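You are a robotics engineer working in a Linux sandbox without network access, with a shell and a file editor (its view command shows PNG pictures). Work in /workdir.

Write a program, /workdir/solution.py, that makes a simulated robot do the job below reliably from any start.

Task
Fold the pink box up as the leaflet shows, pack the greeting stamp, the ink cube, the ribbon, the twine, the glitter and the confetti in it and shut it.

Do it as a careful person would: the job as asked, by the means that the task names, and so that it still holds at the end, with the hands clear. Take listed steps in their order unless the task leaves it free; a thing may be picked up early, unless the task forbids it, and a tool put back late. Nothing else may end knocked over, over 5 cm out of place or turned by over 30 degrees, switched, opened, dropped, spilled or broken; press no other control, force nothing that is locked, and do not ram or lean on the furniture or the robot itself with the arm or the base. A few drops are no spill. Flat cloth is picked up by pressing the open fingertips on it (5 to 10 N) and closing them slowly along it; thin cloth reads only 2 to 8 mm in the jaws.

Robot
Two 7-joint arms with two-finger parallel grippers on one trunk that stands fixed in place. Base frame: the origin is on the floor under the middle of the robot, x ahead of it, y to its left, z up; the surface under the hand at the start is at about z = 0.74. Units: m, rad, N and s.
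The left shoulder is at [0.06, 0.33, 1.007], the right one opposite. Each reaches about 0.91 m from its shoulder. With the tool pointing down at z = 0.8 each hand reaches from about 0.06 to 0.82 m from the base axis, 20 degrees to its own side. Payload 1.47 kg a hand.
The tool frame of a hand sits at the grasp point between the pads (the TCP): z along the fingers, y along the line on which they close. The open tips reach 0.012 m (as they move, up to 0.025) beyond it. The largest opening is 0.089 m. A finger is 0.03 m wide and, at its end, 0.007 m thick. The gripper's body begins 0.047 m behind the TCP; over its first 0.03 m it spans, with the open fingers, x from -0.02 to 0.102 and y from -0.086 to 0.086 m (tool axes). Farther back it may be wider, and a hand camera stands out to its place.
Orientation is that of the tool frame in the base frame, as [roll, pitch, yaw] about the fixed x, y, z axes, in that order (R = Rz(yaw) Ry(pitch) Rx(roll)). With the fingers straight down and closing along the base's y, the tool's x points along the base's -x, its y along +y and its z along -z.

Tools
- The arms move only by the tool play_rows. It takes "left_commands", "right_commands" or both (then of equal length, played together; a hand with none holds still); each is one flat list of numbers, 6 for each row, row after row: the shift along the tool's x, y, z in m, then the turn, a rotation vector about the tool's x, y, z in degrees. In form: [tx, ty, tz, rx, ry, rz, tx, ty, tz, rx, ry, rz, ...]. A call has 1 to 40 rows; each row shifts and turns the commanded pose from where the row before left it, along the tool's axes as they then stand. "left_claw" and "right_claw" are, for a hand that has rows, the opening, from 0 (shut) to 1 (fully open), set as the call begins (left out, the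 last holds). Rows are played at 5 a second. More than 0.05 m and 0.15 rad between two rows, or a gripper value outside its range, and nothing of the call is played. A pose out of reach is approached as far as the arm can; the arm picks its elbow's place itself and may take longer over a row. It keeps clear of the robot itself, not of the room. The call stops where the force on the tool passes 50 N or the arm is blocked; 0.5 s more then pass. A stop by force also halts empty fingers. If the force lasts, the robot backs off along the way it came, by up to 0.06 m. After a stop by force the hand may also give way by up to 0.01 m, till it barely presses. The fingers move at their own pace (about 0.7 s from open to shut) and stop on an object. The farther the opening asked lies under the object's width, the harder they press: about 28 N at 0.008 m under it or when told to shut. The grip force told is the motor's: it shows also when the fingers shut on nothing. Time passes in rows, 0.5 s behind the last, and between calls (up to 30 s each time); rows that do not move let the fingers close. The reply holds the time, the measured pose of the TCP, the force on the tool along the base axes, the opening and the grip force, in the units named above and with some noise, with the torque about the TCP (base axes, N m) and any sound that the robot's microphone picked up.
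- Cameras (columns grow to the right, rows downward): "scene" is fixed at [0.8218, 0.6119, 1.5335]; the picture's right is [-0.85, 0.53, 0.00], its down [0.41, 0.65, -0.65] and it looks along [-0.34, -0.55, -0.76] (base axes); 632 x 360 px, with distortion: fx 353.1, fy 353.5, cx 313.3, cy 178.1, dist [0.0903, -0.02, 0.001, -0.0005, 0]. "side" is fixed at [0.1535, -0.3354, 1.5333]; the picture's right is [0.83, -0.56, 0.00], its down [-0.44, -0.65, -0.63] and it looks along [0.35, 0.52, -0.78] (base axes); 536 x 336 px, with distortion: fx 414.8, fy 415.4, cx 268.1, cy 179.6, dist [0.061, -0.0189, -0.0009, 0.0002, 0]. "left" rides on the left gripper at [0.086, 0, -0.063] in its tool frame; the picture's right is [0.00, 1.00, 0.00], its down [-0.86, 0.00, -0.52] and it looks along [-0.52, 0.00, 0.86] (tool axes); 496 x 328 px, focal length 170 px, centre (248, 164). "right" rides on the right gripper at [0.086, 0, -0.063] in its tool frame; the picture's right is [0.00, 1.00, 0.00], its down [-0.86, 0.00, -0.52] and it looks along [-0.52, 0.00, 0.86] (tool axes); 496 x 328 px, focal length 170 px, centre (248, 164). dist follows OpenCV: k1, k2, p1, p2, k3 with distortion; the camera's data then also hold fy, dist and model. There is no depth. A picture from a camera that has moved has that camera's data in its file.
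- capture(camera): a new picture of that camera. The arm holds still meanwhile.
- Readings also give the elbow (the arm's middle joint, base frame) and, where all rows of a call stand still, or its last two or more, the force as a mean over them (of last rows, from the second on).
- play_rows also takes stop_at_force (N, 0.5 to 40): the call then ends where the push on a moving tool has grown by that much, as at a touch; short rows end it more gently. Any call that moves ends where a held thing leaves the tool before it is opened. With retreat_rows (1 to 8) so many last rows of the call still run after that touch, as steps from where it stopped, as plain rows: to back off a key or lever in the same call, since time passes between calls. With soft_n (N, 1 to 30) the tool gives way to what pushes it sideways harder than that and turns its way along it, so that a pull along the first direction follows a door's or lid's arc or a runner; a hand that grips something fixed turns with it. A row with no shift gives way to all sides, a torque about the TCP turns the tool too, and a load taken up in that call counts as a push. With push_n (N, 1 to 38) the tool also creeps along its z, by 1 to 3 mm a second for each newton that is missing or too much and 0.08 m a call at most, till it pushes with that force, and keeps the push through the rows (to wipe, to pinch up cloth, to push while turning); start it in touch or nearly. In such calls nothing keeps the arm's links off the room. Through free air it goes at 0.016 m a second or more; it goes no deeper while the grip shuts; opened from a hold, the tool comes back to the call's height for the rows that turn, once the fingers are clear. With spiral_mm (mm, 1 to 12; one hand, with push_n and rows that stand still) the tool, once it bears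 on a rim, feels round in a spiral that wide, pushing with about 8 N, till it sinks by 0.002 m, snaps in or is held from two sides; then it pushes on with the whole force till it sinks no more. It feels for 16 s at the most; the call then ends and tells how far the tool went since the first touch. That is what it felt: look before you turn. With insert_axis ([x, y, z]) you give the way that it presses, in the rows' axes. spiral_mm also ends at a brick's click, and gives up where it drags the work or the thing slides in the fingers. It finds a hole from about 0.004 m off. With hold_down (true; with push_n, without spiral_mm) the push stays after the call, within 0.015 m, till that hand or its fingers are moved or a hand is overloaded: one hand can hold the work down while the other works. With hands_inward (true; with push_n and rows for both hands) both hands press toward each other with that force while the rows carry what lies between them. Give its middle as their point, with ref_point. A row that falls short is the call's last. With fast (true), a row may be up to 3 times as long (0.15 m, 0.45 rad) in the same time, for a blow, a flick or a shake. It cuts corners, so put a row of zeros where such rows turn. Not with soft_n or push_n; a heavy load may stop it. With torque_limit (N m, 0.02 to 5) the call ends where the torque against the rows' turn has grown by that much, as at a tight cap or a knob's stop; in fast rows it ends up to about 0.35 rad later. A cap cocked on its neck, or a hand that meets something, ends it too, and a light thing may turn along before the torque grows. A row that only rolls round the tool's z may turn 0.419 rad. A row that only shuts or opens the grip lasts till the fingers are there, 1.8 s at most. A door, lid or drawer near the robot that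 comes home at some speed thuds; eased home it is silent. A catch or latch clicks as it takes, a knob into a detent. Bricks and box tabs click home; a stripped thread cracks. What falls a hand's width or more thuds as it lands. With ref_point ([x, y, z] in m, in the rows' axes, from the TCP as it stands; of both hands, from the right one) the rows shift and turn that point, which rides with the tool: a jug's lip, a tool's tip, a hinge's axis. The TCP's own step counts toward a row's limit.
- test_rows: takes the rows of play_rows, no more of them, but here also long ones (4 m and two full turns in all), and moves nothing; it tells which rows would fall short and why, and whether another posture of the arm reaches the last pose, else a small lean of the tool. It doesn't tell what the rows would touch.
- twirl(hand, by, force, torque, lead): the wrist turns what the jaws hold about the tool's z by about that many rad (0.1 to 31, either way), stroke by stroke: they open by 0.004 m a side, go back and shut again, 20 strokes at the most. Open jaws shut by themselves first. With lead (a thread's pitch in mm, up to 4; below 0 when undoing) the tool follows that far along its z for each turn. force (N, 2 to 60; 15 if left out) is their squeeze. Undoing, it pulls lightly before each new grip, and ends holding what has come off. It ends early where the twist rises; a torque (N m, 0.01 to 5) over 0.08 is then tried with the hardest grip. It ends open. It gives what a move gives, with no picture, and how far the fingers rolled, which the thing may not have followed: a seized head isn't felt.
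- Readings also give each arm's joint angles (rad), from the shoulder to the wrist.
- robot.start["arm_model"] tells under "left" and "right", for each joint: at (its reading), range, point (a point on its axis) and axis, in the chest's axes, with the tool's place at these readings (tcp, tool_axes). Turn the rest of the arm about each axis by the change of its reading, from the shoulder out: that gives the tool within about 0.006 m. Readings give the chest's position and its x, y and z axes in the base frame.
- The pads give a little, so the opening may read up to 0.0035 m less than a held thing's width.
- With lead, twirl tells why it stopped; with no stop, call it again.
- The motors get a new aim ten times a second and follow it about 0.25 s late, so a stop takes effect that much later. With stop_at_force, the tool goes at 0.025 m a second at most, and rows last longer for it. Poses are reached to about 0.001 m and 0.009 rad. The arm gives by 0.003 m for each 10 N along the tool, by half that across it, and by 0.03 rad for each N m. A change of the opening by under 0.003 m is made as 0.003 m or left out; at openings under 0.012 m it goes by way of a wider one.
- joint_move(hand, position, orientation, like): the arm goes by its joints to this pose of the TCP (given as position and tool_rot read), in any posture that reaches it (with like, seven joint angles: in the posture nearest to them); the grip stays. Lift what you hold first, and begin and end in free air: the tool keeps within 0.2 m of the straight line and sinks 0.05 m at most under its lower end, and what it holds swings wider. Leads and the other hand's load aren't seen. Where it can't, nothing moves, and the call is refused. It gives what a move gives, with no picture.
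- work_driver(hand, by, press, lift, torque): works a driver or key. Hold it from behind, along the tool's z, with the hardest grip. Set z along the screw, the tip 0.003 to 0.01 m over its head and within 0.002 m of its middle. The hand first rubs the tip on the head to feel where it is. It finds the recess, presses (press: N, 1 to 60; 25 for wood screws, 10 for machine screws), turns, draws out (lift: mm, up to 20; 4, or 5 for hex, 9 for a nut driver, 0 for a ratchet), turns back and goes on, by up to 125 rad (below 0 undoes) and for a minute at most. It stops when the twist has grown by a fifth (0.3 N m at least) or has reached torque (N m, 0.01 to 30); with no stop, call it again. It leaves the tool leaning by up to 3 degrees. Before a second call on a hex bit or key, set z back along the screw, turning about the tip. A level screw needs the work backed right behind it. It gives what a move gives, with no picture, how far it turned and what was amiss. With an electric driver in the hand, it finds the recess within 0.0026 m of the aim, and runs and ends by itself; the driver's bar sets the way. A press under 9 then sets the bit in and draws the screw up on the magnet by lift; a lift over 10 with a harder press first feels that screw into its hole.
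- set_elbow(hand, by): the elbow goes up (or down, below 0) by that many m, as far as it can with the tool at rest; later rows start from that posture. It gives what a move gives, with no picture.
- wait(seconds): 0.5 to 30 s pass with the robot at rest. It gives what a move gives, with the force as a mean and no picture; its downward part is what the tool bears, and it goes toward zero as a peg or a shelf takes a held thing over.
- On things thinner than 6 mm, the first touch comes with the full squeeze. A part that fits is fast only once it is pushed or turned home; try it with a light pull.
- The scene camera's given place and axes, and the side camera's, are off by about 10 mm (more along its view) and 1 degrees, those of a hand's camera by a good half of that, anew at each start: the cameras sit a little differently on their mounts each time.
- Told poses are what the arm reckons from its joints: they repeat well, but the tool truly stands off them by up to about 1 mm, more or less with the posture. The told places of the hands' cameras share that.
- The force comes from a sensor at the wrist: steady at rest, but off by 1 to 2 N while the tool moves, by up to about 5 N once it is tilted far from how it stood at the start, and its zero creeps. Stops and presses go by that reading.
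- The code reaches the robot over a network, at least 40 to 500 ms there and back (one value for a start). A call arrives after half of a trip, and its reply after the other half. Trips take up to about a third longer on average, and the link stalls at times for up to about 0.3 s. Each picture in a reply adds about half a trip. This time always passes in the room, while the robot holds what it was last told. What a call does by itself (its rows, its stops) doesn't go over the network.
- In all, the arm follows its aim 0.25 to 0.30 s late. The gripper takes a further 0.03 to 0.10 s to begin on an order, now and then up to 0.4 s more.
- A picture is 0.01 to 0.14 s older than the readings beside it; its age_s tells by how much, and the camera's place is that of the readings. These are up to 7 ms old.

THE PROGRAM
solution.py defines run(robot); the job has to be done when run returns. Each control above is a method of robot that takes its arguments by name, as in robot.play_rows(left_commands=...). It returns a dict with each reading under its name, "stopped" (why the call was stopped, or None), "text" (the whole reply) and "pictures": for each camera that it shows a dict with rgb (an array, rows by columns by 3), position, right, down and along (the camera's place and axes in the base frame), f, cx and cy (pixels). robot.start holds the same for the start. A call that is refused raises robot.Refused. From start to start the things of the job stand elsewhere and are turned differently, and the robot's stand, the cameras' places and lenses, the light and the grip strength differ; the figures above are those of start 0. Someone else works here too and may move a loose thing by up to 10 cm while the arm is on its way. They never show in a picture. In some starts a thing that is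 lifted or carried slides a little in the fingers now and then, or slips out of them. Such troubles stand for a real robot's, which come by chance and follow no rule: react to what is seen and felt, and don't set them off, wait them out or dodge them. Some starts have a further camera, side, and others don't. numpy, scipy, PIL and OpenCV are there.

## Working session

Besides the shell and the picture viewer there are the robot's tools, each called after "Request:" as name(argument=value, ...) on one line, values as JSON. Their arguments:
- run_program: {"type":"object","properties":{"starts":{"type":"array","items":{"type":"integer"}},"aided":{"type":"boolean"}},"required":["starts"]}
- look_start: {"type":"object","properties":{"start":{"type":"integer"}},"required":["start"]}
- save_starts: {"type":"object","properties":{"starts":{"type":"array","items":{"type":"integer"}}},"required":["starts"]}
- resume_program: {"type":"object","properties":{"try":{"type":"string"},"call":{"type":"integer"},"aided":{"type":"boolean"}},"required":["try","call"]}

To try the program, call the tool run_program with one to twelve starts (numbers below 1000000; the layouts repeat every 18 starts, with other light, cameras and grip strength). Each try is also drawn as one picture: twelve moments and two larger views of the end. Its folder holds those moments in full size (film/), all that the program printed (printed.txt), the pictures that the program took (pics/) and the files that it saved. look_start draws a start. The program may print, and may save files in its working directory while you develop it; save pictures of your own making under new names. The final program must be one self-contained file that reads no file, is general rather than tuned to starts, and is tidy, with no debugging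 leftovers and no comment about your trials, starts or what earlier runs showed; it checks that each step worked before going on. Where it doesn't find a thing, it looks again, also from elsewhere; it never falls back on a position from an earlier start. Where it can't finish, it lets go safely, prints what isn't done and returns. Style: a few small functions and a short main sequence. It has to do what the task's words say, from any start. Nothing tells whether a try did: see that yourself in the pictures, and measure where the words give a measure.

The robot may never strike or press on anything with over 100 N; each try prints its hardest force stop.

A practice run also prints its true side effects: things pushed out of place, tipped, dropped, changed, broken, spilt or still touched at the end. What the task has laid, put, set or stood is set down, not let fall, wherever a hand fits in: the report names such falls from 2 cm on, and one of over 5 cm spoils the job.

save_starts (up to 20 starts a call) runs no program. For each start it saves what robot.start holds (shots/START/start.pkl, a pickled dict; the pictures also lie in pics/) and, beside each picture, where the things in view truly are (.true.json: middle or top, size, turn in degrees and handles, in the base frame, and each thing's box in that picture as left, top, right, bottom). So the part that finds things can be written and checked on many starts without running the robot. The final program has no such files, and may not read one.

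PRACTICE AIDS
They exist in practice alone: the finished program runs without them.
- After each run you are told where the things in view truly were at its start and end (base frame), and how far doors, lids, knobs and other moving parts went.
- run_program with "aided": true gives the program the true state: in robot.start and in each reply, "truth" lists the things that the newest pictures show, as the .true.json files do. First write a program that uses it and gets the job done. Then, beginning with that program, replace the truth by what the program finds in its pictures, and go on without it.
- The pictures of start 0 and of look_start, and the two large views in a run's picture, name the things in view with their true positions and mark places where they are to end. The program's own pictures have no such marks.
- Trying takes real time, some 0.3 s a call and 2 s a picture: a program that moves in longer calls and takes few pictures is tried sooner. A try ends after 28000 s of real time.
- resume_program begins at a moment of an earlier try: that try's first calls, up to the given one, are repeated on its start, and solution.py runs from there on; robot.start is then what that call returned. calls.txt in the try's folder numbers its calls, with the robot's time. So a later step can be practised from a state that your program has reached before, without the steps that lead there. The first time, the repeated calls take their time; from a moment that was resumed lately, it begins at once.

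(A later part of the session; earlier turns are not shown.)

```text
truly, at the start (base frame, m): pink box middle [0.522, 0.199, 0.741], turned -72.0 degrees; greeting stamp middle [0.741, -0.166, 0.757], turned 83.0 degrees; pink box inside top [0.523, 0.199, 0.743], turned -72.0 degrees; ink cube middle [0.756, -0.077, 0.757], turned 69.0 degrees; ribbon middle [0.567, -0.125, 0.757], turned 68.0 degrees; twine middle [0.589, -0.036, 0.757], turned 86.0 degrees; glitter middle [0.654, -0.149, 0.757], turned 84.0 degrees; confetti middle [0.675, -0.059, 0.757], turned 70.0 degrees; pink box front wall middle [0.436, 0.171, 0.741], turned to -0.0 degrees (shut 90.0, open 0.0); pink box wall top middle [0.41, 0.163, 0.741], turned to -0.0 degrees (shut 90.0, open 0.0); pink box inner wall middle [0.385, 0.154, 0.741], turned to -0.0 degrees (shut 90.0, open 0.0); pink box right front ear middle [0.473, 0.051, 0.741], turned to -0.0 degrees (shut 90.0, open 0.0); pink box right side middle [0.561, 0.08, 0.741], turned to 0.0 degrees (shut 90.0, open 0.0); pink box left front ear middle [0.395, 0.289, 0.741], turned to -0.0 degrees (shut 90.0, open 0.0); pink box left side middle [0.483, 0.318, 0.741], turned to 0.0 degrees (shut 90.0, open 0.0); pink box back wall middle [0.608, 0.227, 0.741], turned to -0.0 degrees (shut 90.0, open 0.0)
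truly, at the end (base frame, m): pink box middle [0.433, 0.182, 0.741], turned -86.0 degrees; greeting stamp middle [0.411, 0.177, 0.752], turned -176.0 degrees; pink box inside top [0.435, 0.182, 0.743], turned -86.0 degrees; ink cube middle [0.458, 0.189, 0.752], turned 94.0 degrees; ribbon middle [0.405, 0.24, 0.752], turned 146.0 degrees; twine middle [0.462, 0.127, 0.752], turned 150.0 degrees; glitter middle [0.415, 0.119, 0.752], turned 163.0 degrees; confetti middle [0.455, 0.246, 0.752], turned 134.0 degrees; pink box wall top middle [0.37, 0.178, 0.789], turned to 82.1 degrees (shut 90.0, open 0.0); pink box lid flap middle [0.378, 0.178, 0.773], turned to 88.3 degrees (shut 90.0, open 0.0); pink box front wall middle [0.366, 0.178, 0.765], turned to 89.4 degrees (shut 90.0, open 0.0); pink box inner wall middle [0.373, 0.178, 0.766], turned to 97.0 degrees (shut 90.0, open 0.0); pink box lid middle [0.44, 0.183, 0.79], turned to 91.0 degrees (shut 90.0, open 0.0); pink box back wall middle [0.501, 0.187, 0.765], turned to 87.2 degrees (shut 90.0, open 0.0); pink box left front ear middle [0.365, 0.25, 0.765], turned to 89.6 degrees (shut 90.0, open 0.0); pink box right front ear middle [0.375, 0.105, 0.766], turned to 89.6 degrees (shut 90.0, open 0.0)
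truly, parts that move: pink box front wall turns from 90 (shut) to 0 (open) degrees: -0 at the start, -0 to 90.5 on the way, 89.4 at the end; pink box wall top turns from 90 (shut) to 0 (open) degrees: -0 at the start, -0 to 98.4 on the way, 82.1 at the end; pink box inner wall turns from 90 (shut) to 0 (open) degrees: -0 at the start, -0 to 108.8 on the way, 97 at the end; pink box right front ear turns from 90 (shut) to 0 (open) degrees: -0 at the start, -7.4 to 97.8 on the way, 89.6 at the end; pink box right side turns from 90 (shut) to 0 (open) degrees: 0 at the start, 0 to 138.1 on the way, 88.8 at the end; pink box left front ear turns from 90 (shut) to 0 (open) degrees: -0 at the start, -9.9 to 96.3 on the way, 89.6 at the end; pink box left side turns from 90 (shut) to 0 (open) degrees: 0 at the start, 0 to 139.2 on the way, 89.2 at the end; pink box back wall turns from 90 (shut) to 0 (open) degrees: -0 at the start, -0.4 to 90.6 on the way, 87.2 at the end
The box is folded, packed and shut.

start 219: the program ran to its end; ended at 753 s after 394 calls; force stops 0; side effects: none; picture: runs/060_start219/film.png
truly, at the start (base frame, m): pink box middle [0.541, 0.283, 0.741], turned 10.0 degrees; greeting stamp middle [0.625, -0.111, 0.757], turned 116.0 degrees; pink box inside top [0.54, 0.285, 0.743], turned 10.0 degrees; ink cube middle [0.59, -0.028, 0.757], turned 102.0 degrees; ribbon middle [0.457, -0.171, 0.757], turned 101.0 degrees; twine middle [0.426, -0.084, 0.757], turned 119.0 degrees; glitter middle [0.543, -0.143, 0.757], turned 117.0 degrees; confetti middle [0.512, -0.057, 0.757], turned 103.0 degrees; pink box left front ear middle [0.434, 0.17, 0.741], turned to -0.0 degrees (shut 90.0, open 0.0); pink box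 left side middle [0.418, 0.261, 0.741], turned to 0.0 degrees (shut 90.0, open 0.0); project board middle [0.525, -0.099, 0.744], turned 110.0 degrees; pink box front wall middle [0.557, 0.194, 0.741], turned to -0.0 degrees (shut 90.0, open 0.0); pink box wall top middle [0.562, 0.168, 0.741], turned to -0.0 degrees (shut 90.0, open 0.0); pink box inner wall middle [0.566, 0.142, 0.741], turned to -0.0 degrees (shut 90.0, open 0.0); pink box left back ear middle [0.402, 0.349, 0.741], turned to 0.0 degrees (shut 90.0, open 0.0); pink box back wall middle [0.525, 0.372, 0.741], turned to -0.0 degrees (shut 90.0, open 0.0)
truly, at the end (base frame, m): pink box middle [0.403, 0.175, 0.741], turned -85.0 degrees; greeting stamp middle [0.383, 0.166, 0.752], turned -175.0 degrees; pink box inside top [0.405, 0.175, 0.743], turned -85.0 degrees; ink cube middle [0.43, 0.18, 0.752], turned -85.0 degrees; ribbon middle [0.375, 0.23, 0.752], turned -179.0 degrees; twine middle [0.432, 0.12, 0.752], turned -176.0 degrees; glitter middle [0.387, 0.109, 0.752], turned -164.0 degrees; confetti middle [0.426, 0.237, 0.752], turned 168.0 degrees; pink box wall top middle [0.34, 0.17, 0.789], turned to 81.6 degrees (shut 90.0, open 0.0); pink box lid flap middle [0.348, 0.171, 0.772], turned to 88.0 degrees (shut 90.0, open 0.0); pink box front wall middle [0.337, 0.17, 0.765], turned to 89.4 degrees (shut 90.0, open 0.0); pink box inner wall middle [0.344, 0.17, 0.766], turned to 97.4 degrees (shut 90.0, open 0.0); pink box lid middle [0.41, 0.176, 0.79], turned to 91.4 degrees (shut 90.0, open 0.0); pink box right front ear middle [0.346, 0.098, 0.766], turned to 89.6 degrees (shut 90.0, open 0.0); pink box back wall middle [0.471, 0.181, 0.765], turned to 87.2 degrees (shut 90.0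, open 0.0); pink box left front ear middle [0.334, 0.242, 0.765], turned to 89.6 degrees (shut 90.0, open 0.0)
truly, parts that move: pink box left front ear turns from 90 (shut) to 0 (open) degrees: -0 at the start, -11.3 to 99.8 on the way, 89.6 at the end; pink box left side turns from 90 (shut) to 0 (open) degrees: 0 at the start, 0 to 139.9 on the way, 89.1 at the end; pink box front wall turns from 90 (shut) to 0 (open) degrees: -0 at the start, -0 to 90.5 on the way, 89.4 at the end; pink box wall top turns from 90 (shut) to 0 (open) degrees: -0 at the start, -0 to 97.7 on the way, 81.6 at the end; pink box inner wall turns from 90 (shut) to 0 (open) degrees: -0 at the start, -0 to 109.1 on the way, 97.4 at the end; pink box left back ear turns from 90 (shut) to 0 (open) degrees: 0 at the start, -11.3 to 171 on the way, 89.4 at the end; pink box back wall turns from 90 (shut) to 0 (open) degrees: -0 at the start, -0.4 to 90.5 on the way, 87.2 at the end; pink box left lid wing turns from 90 (shut) to 0 (open) degrees: 0 at the start, 0 to 166.8 on the way, 96 at the end
The box is folded, packed and shut.

start 220: the program ran to its end; ended at 688 s after 369 calls; force stops 0; side effects: none; picture: runs/060_start220/film.png
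truly, at the start (base frame, m): pink box middle [0.463, 0.192, 0.741], turned -88.0 degrees; greeting stamp middle [0.482, -0.355, 0.757], turned 9.0 degrees; pink box inside top [0.465, 0.192, 0.743], turned -88.0 degrees; ink cube middle [0.571, -0.346, 0.757], turned -5.0 degrees; ribbon middle [0.472, -0.178, 0.757], turned -6.0 degrees; twine middle [0.564, -0.173, 0.757], turned 12.0 degrees; glitter middle [0.474, -0.268, 0.757], turned 10.0 degrees; confetti middle [0.566, -0.263, 0.757], turned -4.0 degrees; pink box right side middle [0.468, 0.067, 0.741], turned to 0.0 degrees (shut 90.0, open 0.0); pink box right front ear middle [0.375, 0.064, 0.741], turned to -0.0 degrees (shut 90.0, open 0.0); pink box front wall middle [0.373, 0.189, 0.741], turned to -0.0 degrees (shut 90.0, open 0.0); pink box wall top middle [0.346, 0.188, 0.741], turned to -0.0 degrees (shut 90.0, open 0.0); pink box right back ear middle [0.557, 0.07, 0.741], turned to 0.0 degrees (shut 90.0, open 0.0); pink box back wall middle [0.554, 0.195, 0.741], turned to -0.0 degrees (shut 90.0, open 0.0); pink box inner wall middle [0.32, 0.187, 0.741], turned to -0.0 degrees (shut 90.0, open 0.0); project board middle [0.522, -0.263, 0.744], turned 3.0 degrees
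truly, at the end (base frame, m): pink box middle [0.405, 0.18, 0.741], turned -86.0 degrees; greeting stamp middle [0.383, 0.171, 0.752], turned 95.0 degrees; pink box inside top [0.406, 0.18, 0.743], turned -86.0 degrees; ink cube middle [0.431, 0.186, 0.752], turned 94.0 degrees; twine middle [0.433, 0.124, 0.752], turned 91.0 degrees; glitter middle [0.387, 0.116, 0.752], turned 86.0 degrees; confetti middle [0.427, 0.244, 0.752], turned 91.0 degrees; pink box wall top middle [0.341, 0.176, 0.789], turned to 82.5 degrees (shut 90.0, open 0.0); pink box lid flap middle [0.35, 0.176, 0.774], turned to 88.5 degrees (shut 90.0, open 0.0); pink box front wall middle [0.338, 0.175, 0.765], turned to 89.4 degrees (shut 90.0, open 0.0); pink box inner wall middle [0.345, 0.176, 0.766], turned to 96.5 degrees (shut 90.0, open 0.0); pink box lid middle [0.412, 0.181, 0.791], turned to 90.8 degrees (shut 90.0, open 0.0); pink box right front ear middle [0.347, 0.103, 0.766], turned to 89.6 degrees (shut 90.0, open 0.0); pink box back wall middle [0.472, 0.185, 0.765], turned to 87.2 degrees (shut 90.0, open 0.0); pink box left front ear middle [0.336, 0.248, 0.766], turned to 89.6 degrees (shut 90.0, open 0.0); pink box right back ear middle [0.474, 0.109, 0.765], turned to 89.4 degrees (shut 90.0, open 0.0)
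truly, parts that move: pink box right side turns from 90 (shut) to 0 (open) degrees: 0 at the start, 0 to 138.1 on the way, 88.8 at the end; pink box right front ear turns from 90 (shut) to 0 (open) degrees: -0 at the start, -7.6 to 100.3 on the way, 89.6 at the end; pink box front wall turns from 90 (shut) to 0 (open) degrees: -0 at the start, -0 to 90.5 on the way, 89.4 at the end; pink box wall top turns from 90 (shut) to 0 (open) degrees: -0 at the start, -0 to 98.1 on the way, 82.5 at the end; pink box right back ear turns from 90 (shut) to 0 (open) degrees: 0 at the start, -7.5 to 172 on the way, 89.4 at the end; pink box back wall turns from 90 (shut) to 0 (open) degrees: -0 at the start, -0 to 90.5 on the way, 87.2 at the end; pink box inner wall turns from 90 (shut) to 0 (open) degrees: -0 at the start, -0 to 108.6 on the way, 96.5 at the end; pink box left front ear turns from 90 (shut) to 0 (open) degrees: -0 at the start, -11.6 to 101.6 on the way, 89.6 at the end
The box is folded, packed and shut.

start 221: the program ran to its end; ended at 818 s after 394 calls; force stops 0; side effects: none; picture: runs/060_start221/film.png
truly, at the start (base frame, m): pink box middle [0.544, 0.278, 0.741], turned -25.0 degrees; greeting stamp middle [0.493, -0.037, 0.757], turned -56.0 degrees; pink box inside top [0.545, 0.279, 0.743], turned -25.0 degrees; ink cube middle [0.539, -0.115, 0.757], turned -70.0 degrees; ribbon middle [0.65, 0.046, 0.757], turned -71.0 degrees; twine middle [0.693, -0.036, 0.757], turned -53.0 degrees; glitter middle [0.569, 0.006, 0.757], turned -55.0 degrees; confetti middle [0.612, -0.075, 0.757], turned -69.0 degrees; pink box left front ear middle [0.392, 0.248, 0.741], turned to -0.0 degrees (shut 90.0, open 0.0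); project board middle [0.593, -0.035, 0.744], turned -62.0 degrees; pink box left side middle [0.431, 0.332, 0.741], turned to 0.0 degrees (shut 90.0, open 0.0); pink box front wall middle [0.506, 0.196, 0.741], turned to -0.0 degrees (shut 90.0, open 0.0); pink box wall top middle [0.494, 0.172, 0.741], turned to -0.0 degrees (shut 90.0, open 0.0); pink box inner wall middle [0.483, 0.148, 0.741], turned to -0.0 degrees (shut 90.0, open 0.0); pink box left back ear middle [0.47, 0.413, 0.741], turned to 0.0 degrees (shut 90.0, open 0.0); pink box back wall middle [0.583, 0.359, 0.741], turned to -0.0 degrees (shut 90.0, open 0.0)
truly, at the end (base frame, m): pink box middle [0.393, 0.203, 0.741], turned -82.0 degrees; pink box inside top [0.395, 0.203, 0.743], turned -82.0 degrees; ribbon middle [0.365, 0.26, 0.752], turned 56.0 degrees; twine middle [0.427, 0.151, 0.752], turned 90.0 degrees; glitter middle [0.38, 0.139, 0.752], turned -2.0 degrees; confetti middle [0.412, 0.269, 0.752], turned -1.0 degrees; pink box wall top middle [0.33, 0.195, 0.789], turned to 82.2 degrees (shut 90.0, open 0.0); pink box front wall middle [0.327, 0.195, 0.765], turned to 89.4 degrees (shut 90.0, open 0.0); pink box lid flap middle [0.338, 0.196, 0.771], turned to 87.6 degrees (shut 90.0, open 0.0); pink box inner wall middle [0.334, 0.195, 0.766], turned to 96.8 degrees (shut 90.0, open 0.0); pink box lid middle [0.4, 0.204, 0.789], turned to 91.9 degrees (shut 90.0, open 0.0); pink box right front ear middle [0.34, 0.123, 0.765], turned to 89.6 degrees (shut 90.0, open 0.0); pink box left front ear middle [0.32, 0.267, 0.765], turned to 89.6 degrees (shut 90.0, open 0.0); pink box back wall middle [0.46, 0.212, 0.765], turned to 87.3 degrees (shut 90.0, open 0.0); pink box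 right back ear middle [0.466, 0.137, 0.765], turned to 89.5 degrees (shut 90.0, open 0.0); pink box left back ear middle [0.446, 0.286, 0.765], turned to 89.4 degrees (shut 90.0, open 0.0)
truly, parts that move: pink box left front ear turns from 90 (shut) to 0 (open) degrees: -0 at the start, -10.3 to 100.6 on the way, 89.6 at the end; pink box left side turns from 90 (shut) to 0 (open) degrees: 0 at the start, 0 to 139.5 on the way, 89.1 at the end; pink box front wall turns from 90 (shut) to 0 (open) degrees: -0 at the start, -0 to 90.5 on the way, 89.4 at the end; pink box wall top turns from 90 (shut) to 0 (open) degrees: -0 at the start, -0.1 to 98.3 on the way, 82.2 at the end; pink box inner wall turns from 90 (shut) to 0 (open) degrees: -0 at the start, -0 to 107.5 on the way, 96.8 at the end; pink box left back ear turns from 90 (shut) to 0 (open) degrees: 0 at the start, -10.3 to 172 on the way, 89.4 at the end; pink box back wall turns from 90 (shut) to 0 (open) degrees: -0 at the start, -0.4 to 90.6 on the way, 87.3 at the end; pink box right front ear turns from 90 (shut) to 0 (open) degrees: -0 at the start, -8.3 to 100.7 on the way, 89.6 at the end
The box is folded, packed and shut.

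start 222: the program ran to its end; ended at 700 s after 384 calls; force stops 0; side effects: none; picture: runs/060_start222/film.png
truly, at the start (base frame, m): pink box middle [0.6, 0.2, 0.741], turned -50.0 degrees; greeting stamp middle [0.483, -0.137, 0.757], turned -57.0 degrees; pink box inside top [0.601, 0.202, 0.743], turned -50.0 degrees; ink cube middle [0.528, -0.215, 0.757], turned -71.0 degrees; ribbon middle [0.642, -0.057, 0.757], turned -72.0 degrees; twine middle [0.683, -0.139, 0.757], turned -54.0 degrees; glitter middle [0.56, -0.095, 0.757], turned -56.0 degrees; confetti middle [0.601, -0.177, 0.757], turned -70.0 degrees; pink box inner wall middle [0.489, 0.109, 0.741], turned to -0.0 degrees (shut 90.0, open 0.0); pink box wall top middle [0.51, 0.126, 0.741], turned to -0.0 degrees (shut 90.0, open 0.0); pink box left front ear middle [0.449, 0.238, 0.741], turned to -0.0 degrees (shut 90.0, open 0.0); pink box front wall middle [0.531, 0.143, 0.741], turned to -0.0 degrees (shut 90.0, open 0.0); project board middle [0.584, -0.137, 0.744], turned -63.0 degrees; pink box left side middle [0.521, 0.297, 0.741], turned to 0.0 degrees (shut 90.0, open 0.0); pink box right front ear middle [0.608, 0.045, 0.741], turned to -0.0 degrees (shut 90.0, open 0.0); napkin middle [0.493, -0.569, 0.761], its own corners [[0.503, -0.525, 0.74], [0.546, -0.615, 0.747], [0.427, -0.682, 0.74], [0.38, -0.516, 0.74]], 35% lying open
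truly, at the end (base frame, m): pink box middle [0.437, 0.181, 0.741], turned -90.0 degrees; greeting stamp middle [0.417, 0.177, 0.752], turned 0.0 degrees; pink box inside top [0.439, 0.181, 0.743], turned -90.0 degrees; ink cube middle [0.463, 0.185, 0.752], turned 0.0 degrees; ribbon middle [0.414, 0.24, 0.752], turned -12.0 degrees; twine middle [0.462, 0.124, 0.752], turned 22.0 degrees; glitter middle [0.416, 0.121, 0.752], turned 4.0 degrees; confetti middle [0.465, 0.244, 0.752], turned 5.0 degrees; pink box wall top middle [0.374, 0.182, 0.789], turned to 82.2 degrees (shut 90.0, open 0.0); pink box lid flap middle [0.382, 0.182, 0.774], turned to 88.5 degrees (shut 90.0, open 0.0); pink box front wall middle [0.371, 0.182, 0.765], turned to 89.4 degrees (shut 90.0, open 0.0); pink box inner wall middle [0.378, 0.182, 0.766], turned to 96.8 degrees (shut 90.0, open 0.0); pink box lid middle [0.445, 0.181, 0.791], turned to 90.8 degrees (shut 90.0, open 0.0); pink box right front ear middle [0.374, 0.109, 0.766], turned to 89.6 degrees (shut 90.0, open 0.0); pink box back wall middle [0.505, 0.181, 0.765], turned to 87.2 degrees (shut 90.0, open 0.0); pink box left front ear middle [0.374, 0.254, 0.766], turned to 89.6 degrees (shut 90.0, open 0.0)
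truly, parts that move: pink box inner wall turns from 90 (shut) to 0 (open) degrees: -0 at the start, -0 to 108.9 on the way, 96.8 at the end; pink box wall top turns from 90 (shut) to 0 (open) degrees: -0 at the start, -0 to 98.4 on the way, 82.2 at the end; pink box left front ear turns from 90 (shut) to 0 (open) degrees: -0 at the start, -9.1 to 98.2 on the way, 89.6 at the end; pink box front wall turns from 90 (shut) to 0 (open) degrees: -0 at the start, -0 to 90.6 on the way, 89.4 at the end; pink box left side turns from 90 (shut) to 0 (open) degrees: 0 at the start, 0 to 138.9 on the way, 89.1 at the end; pink box right front ear turns from 90 (shut) to 0 (open) degrees: -0 at the start, -8.6 to 95.6 on the way, 89.6 at the end; pink box left back ear turns from 90 (shut) to 0 (open) degrees: 0 at the start, -9.1 to 172 on the way, 89.3 at the end; pink box back wall turns from 90 (shut) to 0 (open) degrees: -0 at the start, -0.1 to 90.6 on the way, 87.2 at the end
The box is folded, packed and shut.

start 223: the program ran to its end; ended at 638 s after 381 calls; force stops 0; side effects: none; picture: runs/060_start223/film.png
truly, at the start (base frame, m): pink box middle [0.485, 0.143, 0.741], turned -83.0 degrees; greeting stamp middle [0.683, -0.261, 0.757], turned 129.0 degrees; pink box inside top [0.487, 0.143, 0.743], turned -83.0 degrees; ink cube middle [0.629, -0.188, 0.757], turned 115.0 degrees; ribbon middle [0.533, -0.358, 0.757], turned 114.0 degrees; twine middle [0.483, -0.281, 0.757], turned 132.0 degrees; glitter middle [0.611, -0.311, 0.757], turned 130.0 degrees; confetti middle [0.56, -0.234, 0.757], turned 116.0 degrees; project board middle [0.583, -0.272, 0.744], turned 123.0 degrees; pink box right front ear middle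 [0.41, 0.007, 0.741], turned to -0.0 degrees (shut 90.0, open 0.0); pink box wall top middle [0.369, 0.128, 0.741], turned to -0.0 degrees (shut 90.0, open 0.0); pink box front wall middle [0.396, 0.131, 0.741], turned to -0.0 degrees (shut 90.0, open 0.0); pink box inner wall middle [0.343, 0.124, 0.741], turned to -0.0 degrees (shut 90.0, open 0.0); pink box right side middle [0.502, 0.019, 0.741], turned to 0.0 degrees (shut 90.0, open 0.0); pink box right back ear middle [0.591, 0.03, 0.741], turned to 0.0 degrees (shut 90.0, open 0.0); pink box left front ear middle [0.377, 0.255, 0.741], turned to -0.0 degrees (shut 90.0, open 0.0)
truly, at the end (base frame, m): pink box middle [0.4, 0.183, 0.741], turned -87.0 degrees; greeting stamp middle [0.381, 0.179, 0.752], turned -177.0 degrees; pink box inside top [0.402, 0.183, 0.743], turned -87.0 degrees; ink cube middle [0.43, 0.19, 0.752], turned -177.0 degrees; ribbon middle [0.377, 0.243, 0.752], turned -152.0 degrees; twine middle [0.432, 0.128, 0.752], turned -134.0 degrees; glitter middle [0.385, 0.12, 0.752], turned -136.0 degrees; confetti middle [0.427, 0.249, 0.752], turned -166.0 degrees; pink box wall top middle [0.337, 0.18, 0.789], turned to 82.8 degrees (shut 90.0, open 0.0); pink box lid flap middle [0.345, 0.18, 0.772], turned to 88.1 degrees (shut 90.0, open 0.0); pink box front wall middle [0.333, 0.18, 0.765], turned to 89.4 degrees (shut 90.0, open 0.0); pink box inner wall middle [0.34, 0.18, 0.766], turned to 96.3 degrees (shut 90.0, open 0.0); pink box lid middle [0.407, 0.184, 0.79], turned to 91.3 degrees (shut 90.0, open 0.0); pink box back wall middle [0.468, 0.187, 0.765], turned to 87.2 degrees (shut 90.0, open 0.0); pink box left front ear middle [0.333, 0.253, 0.766], turned to 89.6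 degrees (shut 90.0, open 0.0); pink box right front ear middle [0.341, 0.107, 0.766], turned to 89.6 degrees (shut 90.0, open 0.0)
truly, parts that move: pink box right front ear turns from 90 (shut) to 0 (open) degrees: -0 at the start, -9.9 to 99.6 on the way, 89.6 at the end; pink box wall top turns from 90 (shut) to 0 (open) degrees: -0 at the start, -0 to 98.3 on the way, 82.8 at the end; pink box front wall turns from 90 (shut) to 0 (open) degrees: -0 at the start, -0 to 90.5 on the way, 89.4 at the end; pink box inner wall turns from 90 (shut) to 0 (open) degrees: -0 at the start, -0 to 108.4 on the way, 96.3 at the end; pink box right side turns from 90 (shut) to 0 (open) degrees: 0 at the start, 0 to 139.2 on the way, 88.8 at the end; pink box right back ear turns from 90 (shut) to 0 (open) degrees: 0 at the start, -9.8 to 172 on the way, 89.4 at the end; pink box left front ear turns from 90 (shut) to 0 (open) degrees: -0 at the start, -9.1 to 99.5 on the way, 89.6 at the end; pink box left side turns from 90 (shut) to 0 (open) degrees: 0 at the start, 0 to 138.9 on the way, 89.1 at the end
The box is folded, packed and shut.
```

```bash
cd /workdir && cmp solution.py final_2.py && echo same && cat cs.py && python3 cs.py 060 && ls -la v/a.png
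```

```text
same
"cs.py RUN: contact sheet: the box before shutting (right camera) and after"
import sys,glob,cv2,numpy as np
T=[]
for d in sorted(glob.glob('runs/%s_*'%sys.argv[1])):
    R=sorted(glob.glob(d+'/pics/*_right.png'),key=lambda f:int(f.split('/')[-1].split('_')[0]))
    a,b=cv2.imread(R[-3]),cv2.imread(R[-1]); h,w=a.shape[:2]
    f=lambda im,y0,y1: cv2.resize(im[int(h*y0):int(h*y1),int(w*.2):int(w*.8)],(330,int(330*(y1-y0)*h/(w*.6))),interpolation=cv2.INTER_AREA)
    t=cv2.resize(np.vstack([f(a,.1,.72),f(b,.25,.62)]),(330,360)); t=np.clip(t*(120/t.mean()),0,255).astype(np.uint8)
    cv2.putText(t,d.split('start')[1],(4,18),0,0.6,(0,255,255),2); T.append(t)
while len(T)%4: T.append(T[0]*0)
cv2.imwrite('v/a.png',np.vstack([np.hstack(T[i:i+4]) for i in range(0,len(T),4)]))
-rw-r--r-- 1 agent agent 1783043 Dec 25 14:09 v/a.png
```

View /workdir/v/a.png

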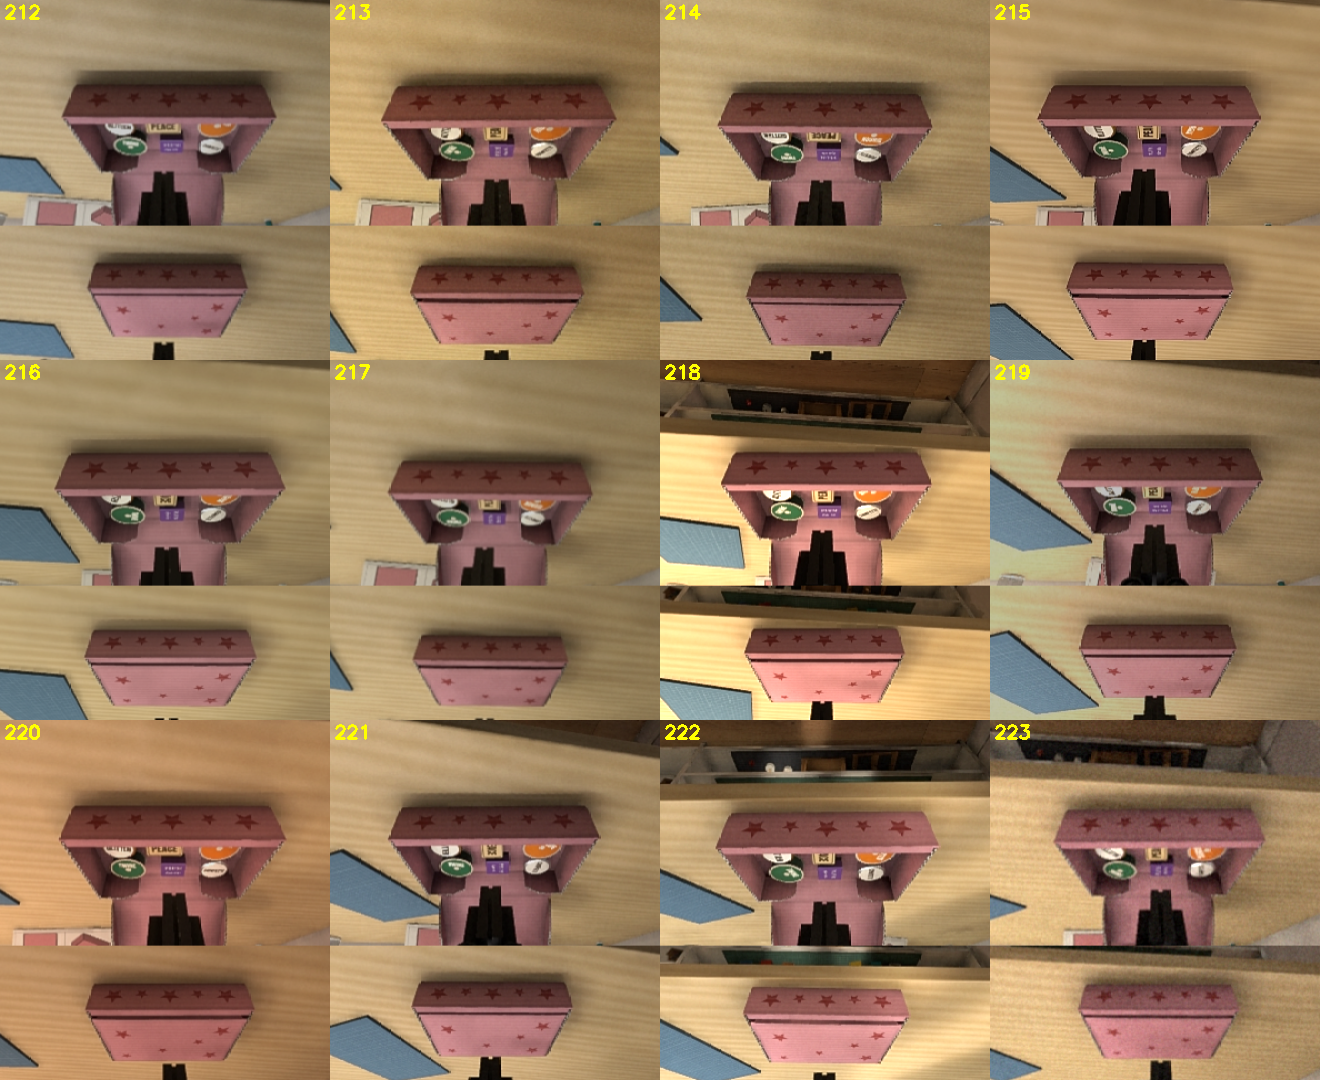

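Request:
run_program(starts=[224,225,226,227,228,229,230,231,232,233,234,235], aided=false)

```text
start 224: the program ran to its end; ended at 706 s after 383 calls; force stops 0; side effects: none; picture: runs/061_start224/film.png
truly, at the start (base frame, m): pink box middle [0.4, 0.178, 0.741], turned -58.0 degrees; greeting stamp middle [0.503, -0.306, 0.757], turned 75.0 degrees; pink box inside top [0.401, 0.179, 0.743], turned -58.0 degrees; ink cube middle [0.53, -0.22, 0.757], turned 61.0 degrees; ribbon middle [0.336, -0.242, 0.757], turned 60.0 degrees; twine middle [0.369, -0.156, 0.757], turned 79.0 degrees; glitter middle [0.419, -0.277, 0.757], turned 76.0 degrees; confetti middle [0.452, -0.191, 0.757], turned 63.0 degrees; pink box right side middle [0.466, 0.072, 0.741], turned to 0.0 degrees (shut 90.0, open 0.0); pink box right front ear middle [0.387, 0.023, 0.741], turned to -0.0 degrees (shut 90.0, open 0.0); project board middle [0.435, -0.232, 0.744], turned 69.0 degrees; pink box right back ear middle [0.542, 0.119, 0.741], turned to 0.0 degrees (shut 90.0, open 0.0); pink box front wall middle [0.323, 0.131, 0.741], turned to -0.0 degrees (shut 90.0, open 0.0); pink box wall top middle [0.3, 0.117, 0.741], turned to -0.0 degrees (shut 90.0, open 0.0); pink box inner wall middle [0.278, 0.103, 0.741], turned to -0.0 degrees (shut 90.0, open 0.0); pink box back wall middle [0.477, 0.226, 0.741], turned to -0.0 degrees (shut 90.0, open 0.0)
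truly, at the end (base frame, m): pink box middle [0.403, 0.179, 0.741], turned -86.0 degrees; greeting stamp middle [0.381, 0.172, 0.752], turned -176.0 degrees; pink box inside top [0.405, 0.179, 0.743], turned -86.0 degrees; ink cube middle [0.428, 0.184, 0.752], turned -177.0 degrees; ribbon middle [0.376, 0.237, 0.752], turned 139.0 degrees; twine middle [0.433, 0.122, 0.752], turned 142.0 degrees; glitter middle [0.385, 0.113, 0.752], turned 155.0 degrees; confetti middle [0.425, 0.242, 0.752], turned 141.0 degrees; pink box wall top middle [0.339, 0.175, 0.789], turned to 82.3 degrees (shut 90.0, open 0.0); pink box lid flap middle [0.348, 0.175, 0.772], turned to 88.0 degrees (shut 90.0, open 0.0); pink box front wall middle [0.336, 0.174, 0.765], turned to 89.4 degrees (shut 90.0, open 0.0); pink box inner wall middle [0.343, 0.175, 0.766], turned to 96.7 degrees (shut 90.0, open 0.0); pink box lid middle [0.41, 0.179, 0.79], turned to 91.4 degrees (shut 90.0, open 0.0); pink box back wall middle [0.47, 0.183, 0.765], turned to 87.2 degrees (shut 90.0, open 0.0); pink box right front ear middle [0.344, 0.102, 0.766], turned to 89.6 degrees (shut 90.0, open 0.0); pink box left front ear middle [0.335, 0.247, 0.765], turned to 89.6 degrees (shut 90.0, open 0.0)
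truly, parts that move: pink box right side turns from 90 (shut) to 0 (open) degrees: 0 at the start, 0 to 138.5 on the way, 88.8 at the end; pink box right front ear turns from 90 (shut) to 0 (open) degrees: -0 at the start, -8.2 to 99.2 on the way, 89.6 at the end; pink box right back ear turns from 90 (shut) to 0 (open) degrees: 0 at the start, -8.2 to 172 on the way, 89.4 at the end; pink box front wall turns from 90 (shut) to 0 (open) degrees: -0 at the start, -0 to 90.5 on the way, 89.4 at the end; pink box wall top turns from 90 (shut) to 0 (open) degrees: -0 at the start, -0 to 98.4 on the way, 82.3 at the end; pink box inner wall turns from 90 (shut) to 0 (open) degrees: -0 at the start, -0 to 108.8 on the way, 96.7 at the end; pink box back wall turns from 90 (shut) to 0 (open) degrees: -0 at the start, -0.4 to 90.6 on the way, 87.2 at the end; pink box left back ear turns from 90 (shut) to 0 (open) degrees: 0 at the start, -12.4 to 172 on the way, 89.4 at the end
The box is folded, packed and shut.

start 225: the program ran to its end; ended at 675 s after 382 calls; force stops 0; side effects: none; picture: runs/061_start225/film.png
truly, at the start (base frame, m): pink box middle [0.427, 0.138, 0.741], turned -10.0 degrees; greeting stamp middle [0.599, -0.182, 0.757], turned 109.0 degrees; pink box inside top [0.427, 0.14, 0.743], turned -10.0 degrees; ink cube middle [0.574, -0.095, 0.757], turned 95.0 degrees; ribbon middle [0.426, -0.223, 0.757], turned 94.0 degrees; twine middle [0.405, -0.133, 0.757], turned 113.0 degrees; glitter middle [0.514, -0.205, 0.757], turned 110.0 degrees; confetti middle [0.493, -0.115, 0.757], turned 97.0 degrees; project board middle [0.501, -0.158, 0.744], turned 103.0 degrees; pink box left side middle [0.303, 0.16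, 0.741], turned to 0.0 degrees (shut 90.0, open 0.0); pink box front wall middle [0.411, 0.049, 0.741], turned to -0.0 degrees (shut 90.0, open 0.0); pink box left front ear middle [0.287, 0.069, 0.741], turned to -0.0 degrees (shut 90.0, open 0.0); pink box wall top middle [0.406, 0.022, 0.741], turned to -0.0 degrees (shut 90.0, open 0.0); pink box back wall middle [0.442, 0.227, 0.741], turned to -0.0 degrees (shut 90.0, open 0.0); pink box inner wall middle [0.402, -0.004, 0.741], turned to -0.0 degrees (shut 90.0, open 0.0); pink box left back ear middle [0.319, 0.248, 0.741], turned to 0.0 degrees (shut 90.0, open 0.0)
truly, at the end (base frame, m): pink box middle [0.403, 0.185, 0.741], turned -86.0 degrees; pink box inside top [0.405, 0.185, 0.743], turned -86.0 degrees; ribbon middle [0.377, 0.242, 0.752], turned 175.0 degrees; twine middle [0.433, 0.129, 0.752], turned 176.0 degrees; glitter middle [0.386, 0.121, 0.752], turned -170.0 degrees; confetti middle [0.425, 0.249, 0.752], turned 160.0 degrees; pink box wall top middle [0.34, 0.181, 0.789], turned to 82.2 degrees (shut 90.0, open 0.0); pink box lid flap middle [0.348, 0.181, 0.772], turned to 88.0 degrees (shut 90.0, open 0.0); pink box front wall middle [0.336, 0.181, 0.765], turned to 89.4 degrees (shut 90.0, open 0.0); pink box inner wall middle [0.343, 0.181, 0.766], turned to 96.8 degrees (shut 90.0, open 0.0); pink box lid middle [0.41, 0.186, 0.79], turned to 91.4 degrees (shut 90.0, open 0.0); pink box back wall middle [0.471, 0.19, 0.765], turned to 87.2 degrees (shut 90.0, open 0.0); pink box left front ear middle [0.335, 0.253, 0.765], turned to 89.6 degrees (shut 90.0, open 0.0); pink box right front ear middle [0.344, 0.108, 0.766], turned to 89.6 degrees (shut 90.0, open 0.0); pink box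 right back ear middle [0.471, 0.114, 0.765], turned to 89.4 degrees (shut 90.0, open 0.0); pink box left back ear middle [0.461, 0.264, 0.765], turned to 89.4 degrees (shut 90.0, open 0.0)
truly, parts that move: pink box left side turns from 90 (shut) to 0 (open) degrees: 0 at the start, 0 to 140.1 on the way, 89.2 at the end; pink box front wall turns from 90 (shut) to 0 (open) degrees: -0 at the start, -0 to 90.5 on the way, 89.4 at the end; pink box left front ear turns from 90 (shut) to 0 (open) degrees: -0 at the start, -11.6 to 98.3 on the way, 89.6 at the end; pink box wall top turns from 90 (shut) to 0 (open) degrees: -0 at the start, -0 to 98.3 on the way, 82.2 at the end; pink box back wall turns from 90 (shut) to 0 (open) degrees: -0 at the start, -0.4 to 90.5 on the way, 87.2 at the end; pink box inner wall turns from 90 (shut) to 0 (open) degrees: -0 at the start, -0 to 102.8 on the way, 96.8 at the end; pink box left back ear turns from 90 (shut) to 0 (open) degrees: 0 at the start, -11.6 to 172 on the way, 89.4 at the end; pink box lid turns from 90 (shut) to 0 (open) degrees: -0 at the start, -0.8 to 91.4 on the way, 91.4 at the end
The box is folded, packed and shut.

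start 226: the program ran to its end; ended at 690 s after 384 calls; force stops 0; side effects: none; picture: runs/061_start226/film.png
truly, at the start (base frame, m): pink box middle [0.386, 0.184, 0.741], turned -96.0 degrees; greeting stamp middle [0.562, -0.251, 0.757], turned 16.0 degrees; pink box inside top [0.387, 0.183, 0.743], turned -96.0 degrees; ink cube middle [0.65, -0.231, 0.757], turned 2.0 degrees; ribbon middle [0.532, -0.075, 0.757], turned 1.0 degrees; twine middle [0.623, -0.06, 0.757], turned 19.0 degrees; glitter middle [0.544, -0.165, 0.757], turned 17.0 degrees; confetti middle [0.635, -0.149, 0.757], turned 3.0 degrees; pink box right back ear middle [0.461, 0.049, 0.741], turned to 0.0 degrees (shut 90.0, open 0.0); pink box back wall middle [0.475, 0.174, 0.741], turned to -0.0 degrees (shut 90.0, open 0.0); pink box right lid wing middle [0.55, 0.05, 0.741], turned to 0.0 degrees (shut 90.0, open 0.0); pink box lid middle [0.56, 0.164, 0.741], turned to -0.0 degrees (shut 90.0, open 0.0); pink box right side middle [0.372, 0.059, 0.741], turned to 0.0 degrees (shut 90.0, open 0.0); pink box lid flap middle [0.64, 0.155, 0.741], turned to 0.0 degrees (shut 90.0, open 0.0); pink box left back ear middle [0.489, 0.298, 0.741], turned to 0.0 degrees (shut 90.0, open 0.0); pink box left lid wing middle [0.575, 0.277, 0.741], turned to 0.0 degrees (shut 90.0, open 0.0)
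truly, at the end (base frame, m): pink box middle [0.405, 0.18, 0.741], turned -85.0 degrees; greeting stamp middle [0.382, 0.174, 0.752], turned 95.0 degrees; pink box inside top [0.407, 0.18, 0.743], turned -85.0 degrees; ink cube middle [0.43, 0.185, 0.752], turned 94.0 degrees; ribbon middle [0.378, 0.235, 0.752], turned 65.0 degrees; twine middle [0.433, 0.124, 0.752], turned 83.0 degrees; glitter middle [0.387, 0.114, 0.752], turned 103.0 degrees; confetti middle [0.427, 0.244, 0.752], turned 85.0 degrees; pink box wall top middle [0.342, 0.175, 0.789], turned to 82.5 degrees (shut 90.0, open 0.0); pink box lid flap middle [0.35, 0.175, 0.773], turned to 88.4 degrees (shut 90.0, open 0.0); pink box front wall middle [0.339, 0.174, 0.765], turned to 89.4 degrees (shut 90.0, open 0.0); pink box inner wall middle [0.346, 0.175, 0.766], turned to 96.6 degrees (shut 90.0, open 0.0); pink box lid middle [0.412, 0.18, 0.791], turned to 90.9 degrees (shut 90.0, open 0.0); pink box back wall middle [0.473, 0.185, 0.765], turned to 87.2 degrees (shut 90.0, open 0.0); pink box right front ear middle [0.348, 0.102, 0.766], turned to 89.6 degrees (shut 90.0, open 0.0); pink box left front ear middle [0.336, 0.247, 0.765], turned to 89.6 degrees (shut 90.0, open 0.0)
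truly, parts that move: pink box right back ear turns from 90 (shut) to 0 (open) degrees: 0 at the start, -7.8 to 172 on the way, 89.4 at the end; pink box back wall turns from 90 (shut) to 0 (open) degrees: -0 at the start, -0.4 to 90.6 on the way, 87.2 at the end; pink box right lid wing turns from 90 (shut) to 0 (open) degrees: 0 at the start, 0 to 166.8 on the way, 95.7 at the end; pink box lid turns from 90 (shut) to 0 (open) degrees: -0 at the start, -1 to 90.9 on the way, 90.9 at the end; pink box right side turns from 90 (shut) to 0 (open) degrees: 0 at the start, 0 to 138.3 on the way, 88.8 at the end; pink box lid flap turns from 90 (shut) to 0 (open) degrees: 0 at the start, 0 to 115.8 on the way, 88.4 at the end; pink box left back ear turns from 90 (shut) to 0 (open) degrees: 0 at the start, -11.1 to 172 on the way, 89.4 at the end; pink box left lid wing turns from 90 (shut) to 0 (open) degrees: 0 at the start, 0 to 165.8 on the way, 95.2 at the end
The box is folded, packed and shut.

start 227: the program ran to its end; ended at 775 s after 380 calls; force stops 0; side effects: none; picture: runs/061_start227/film.png
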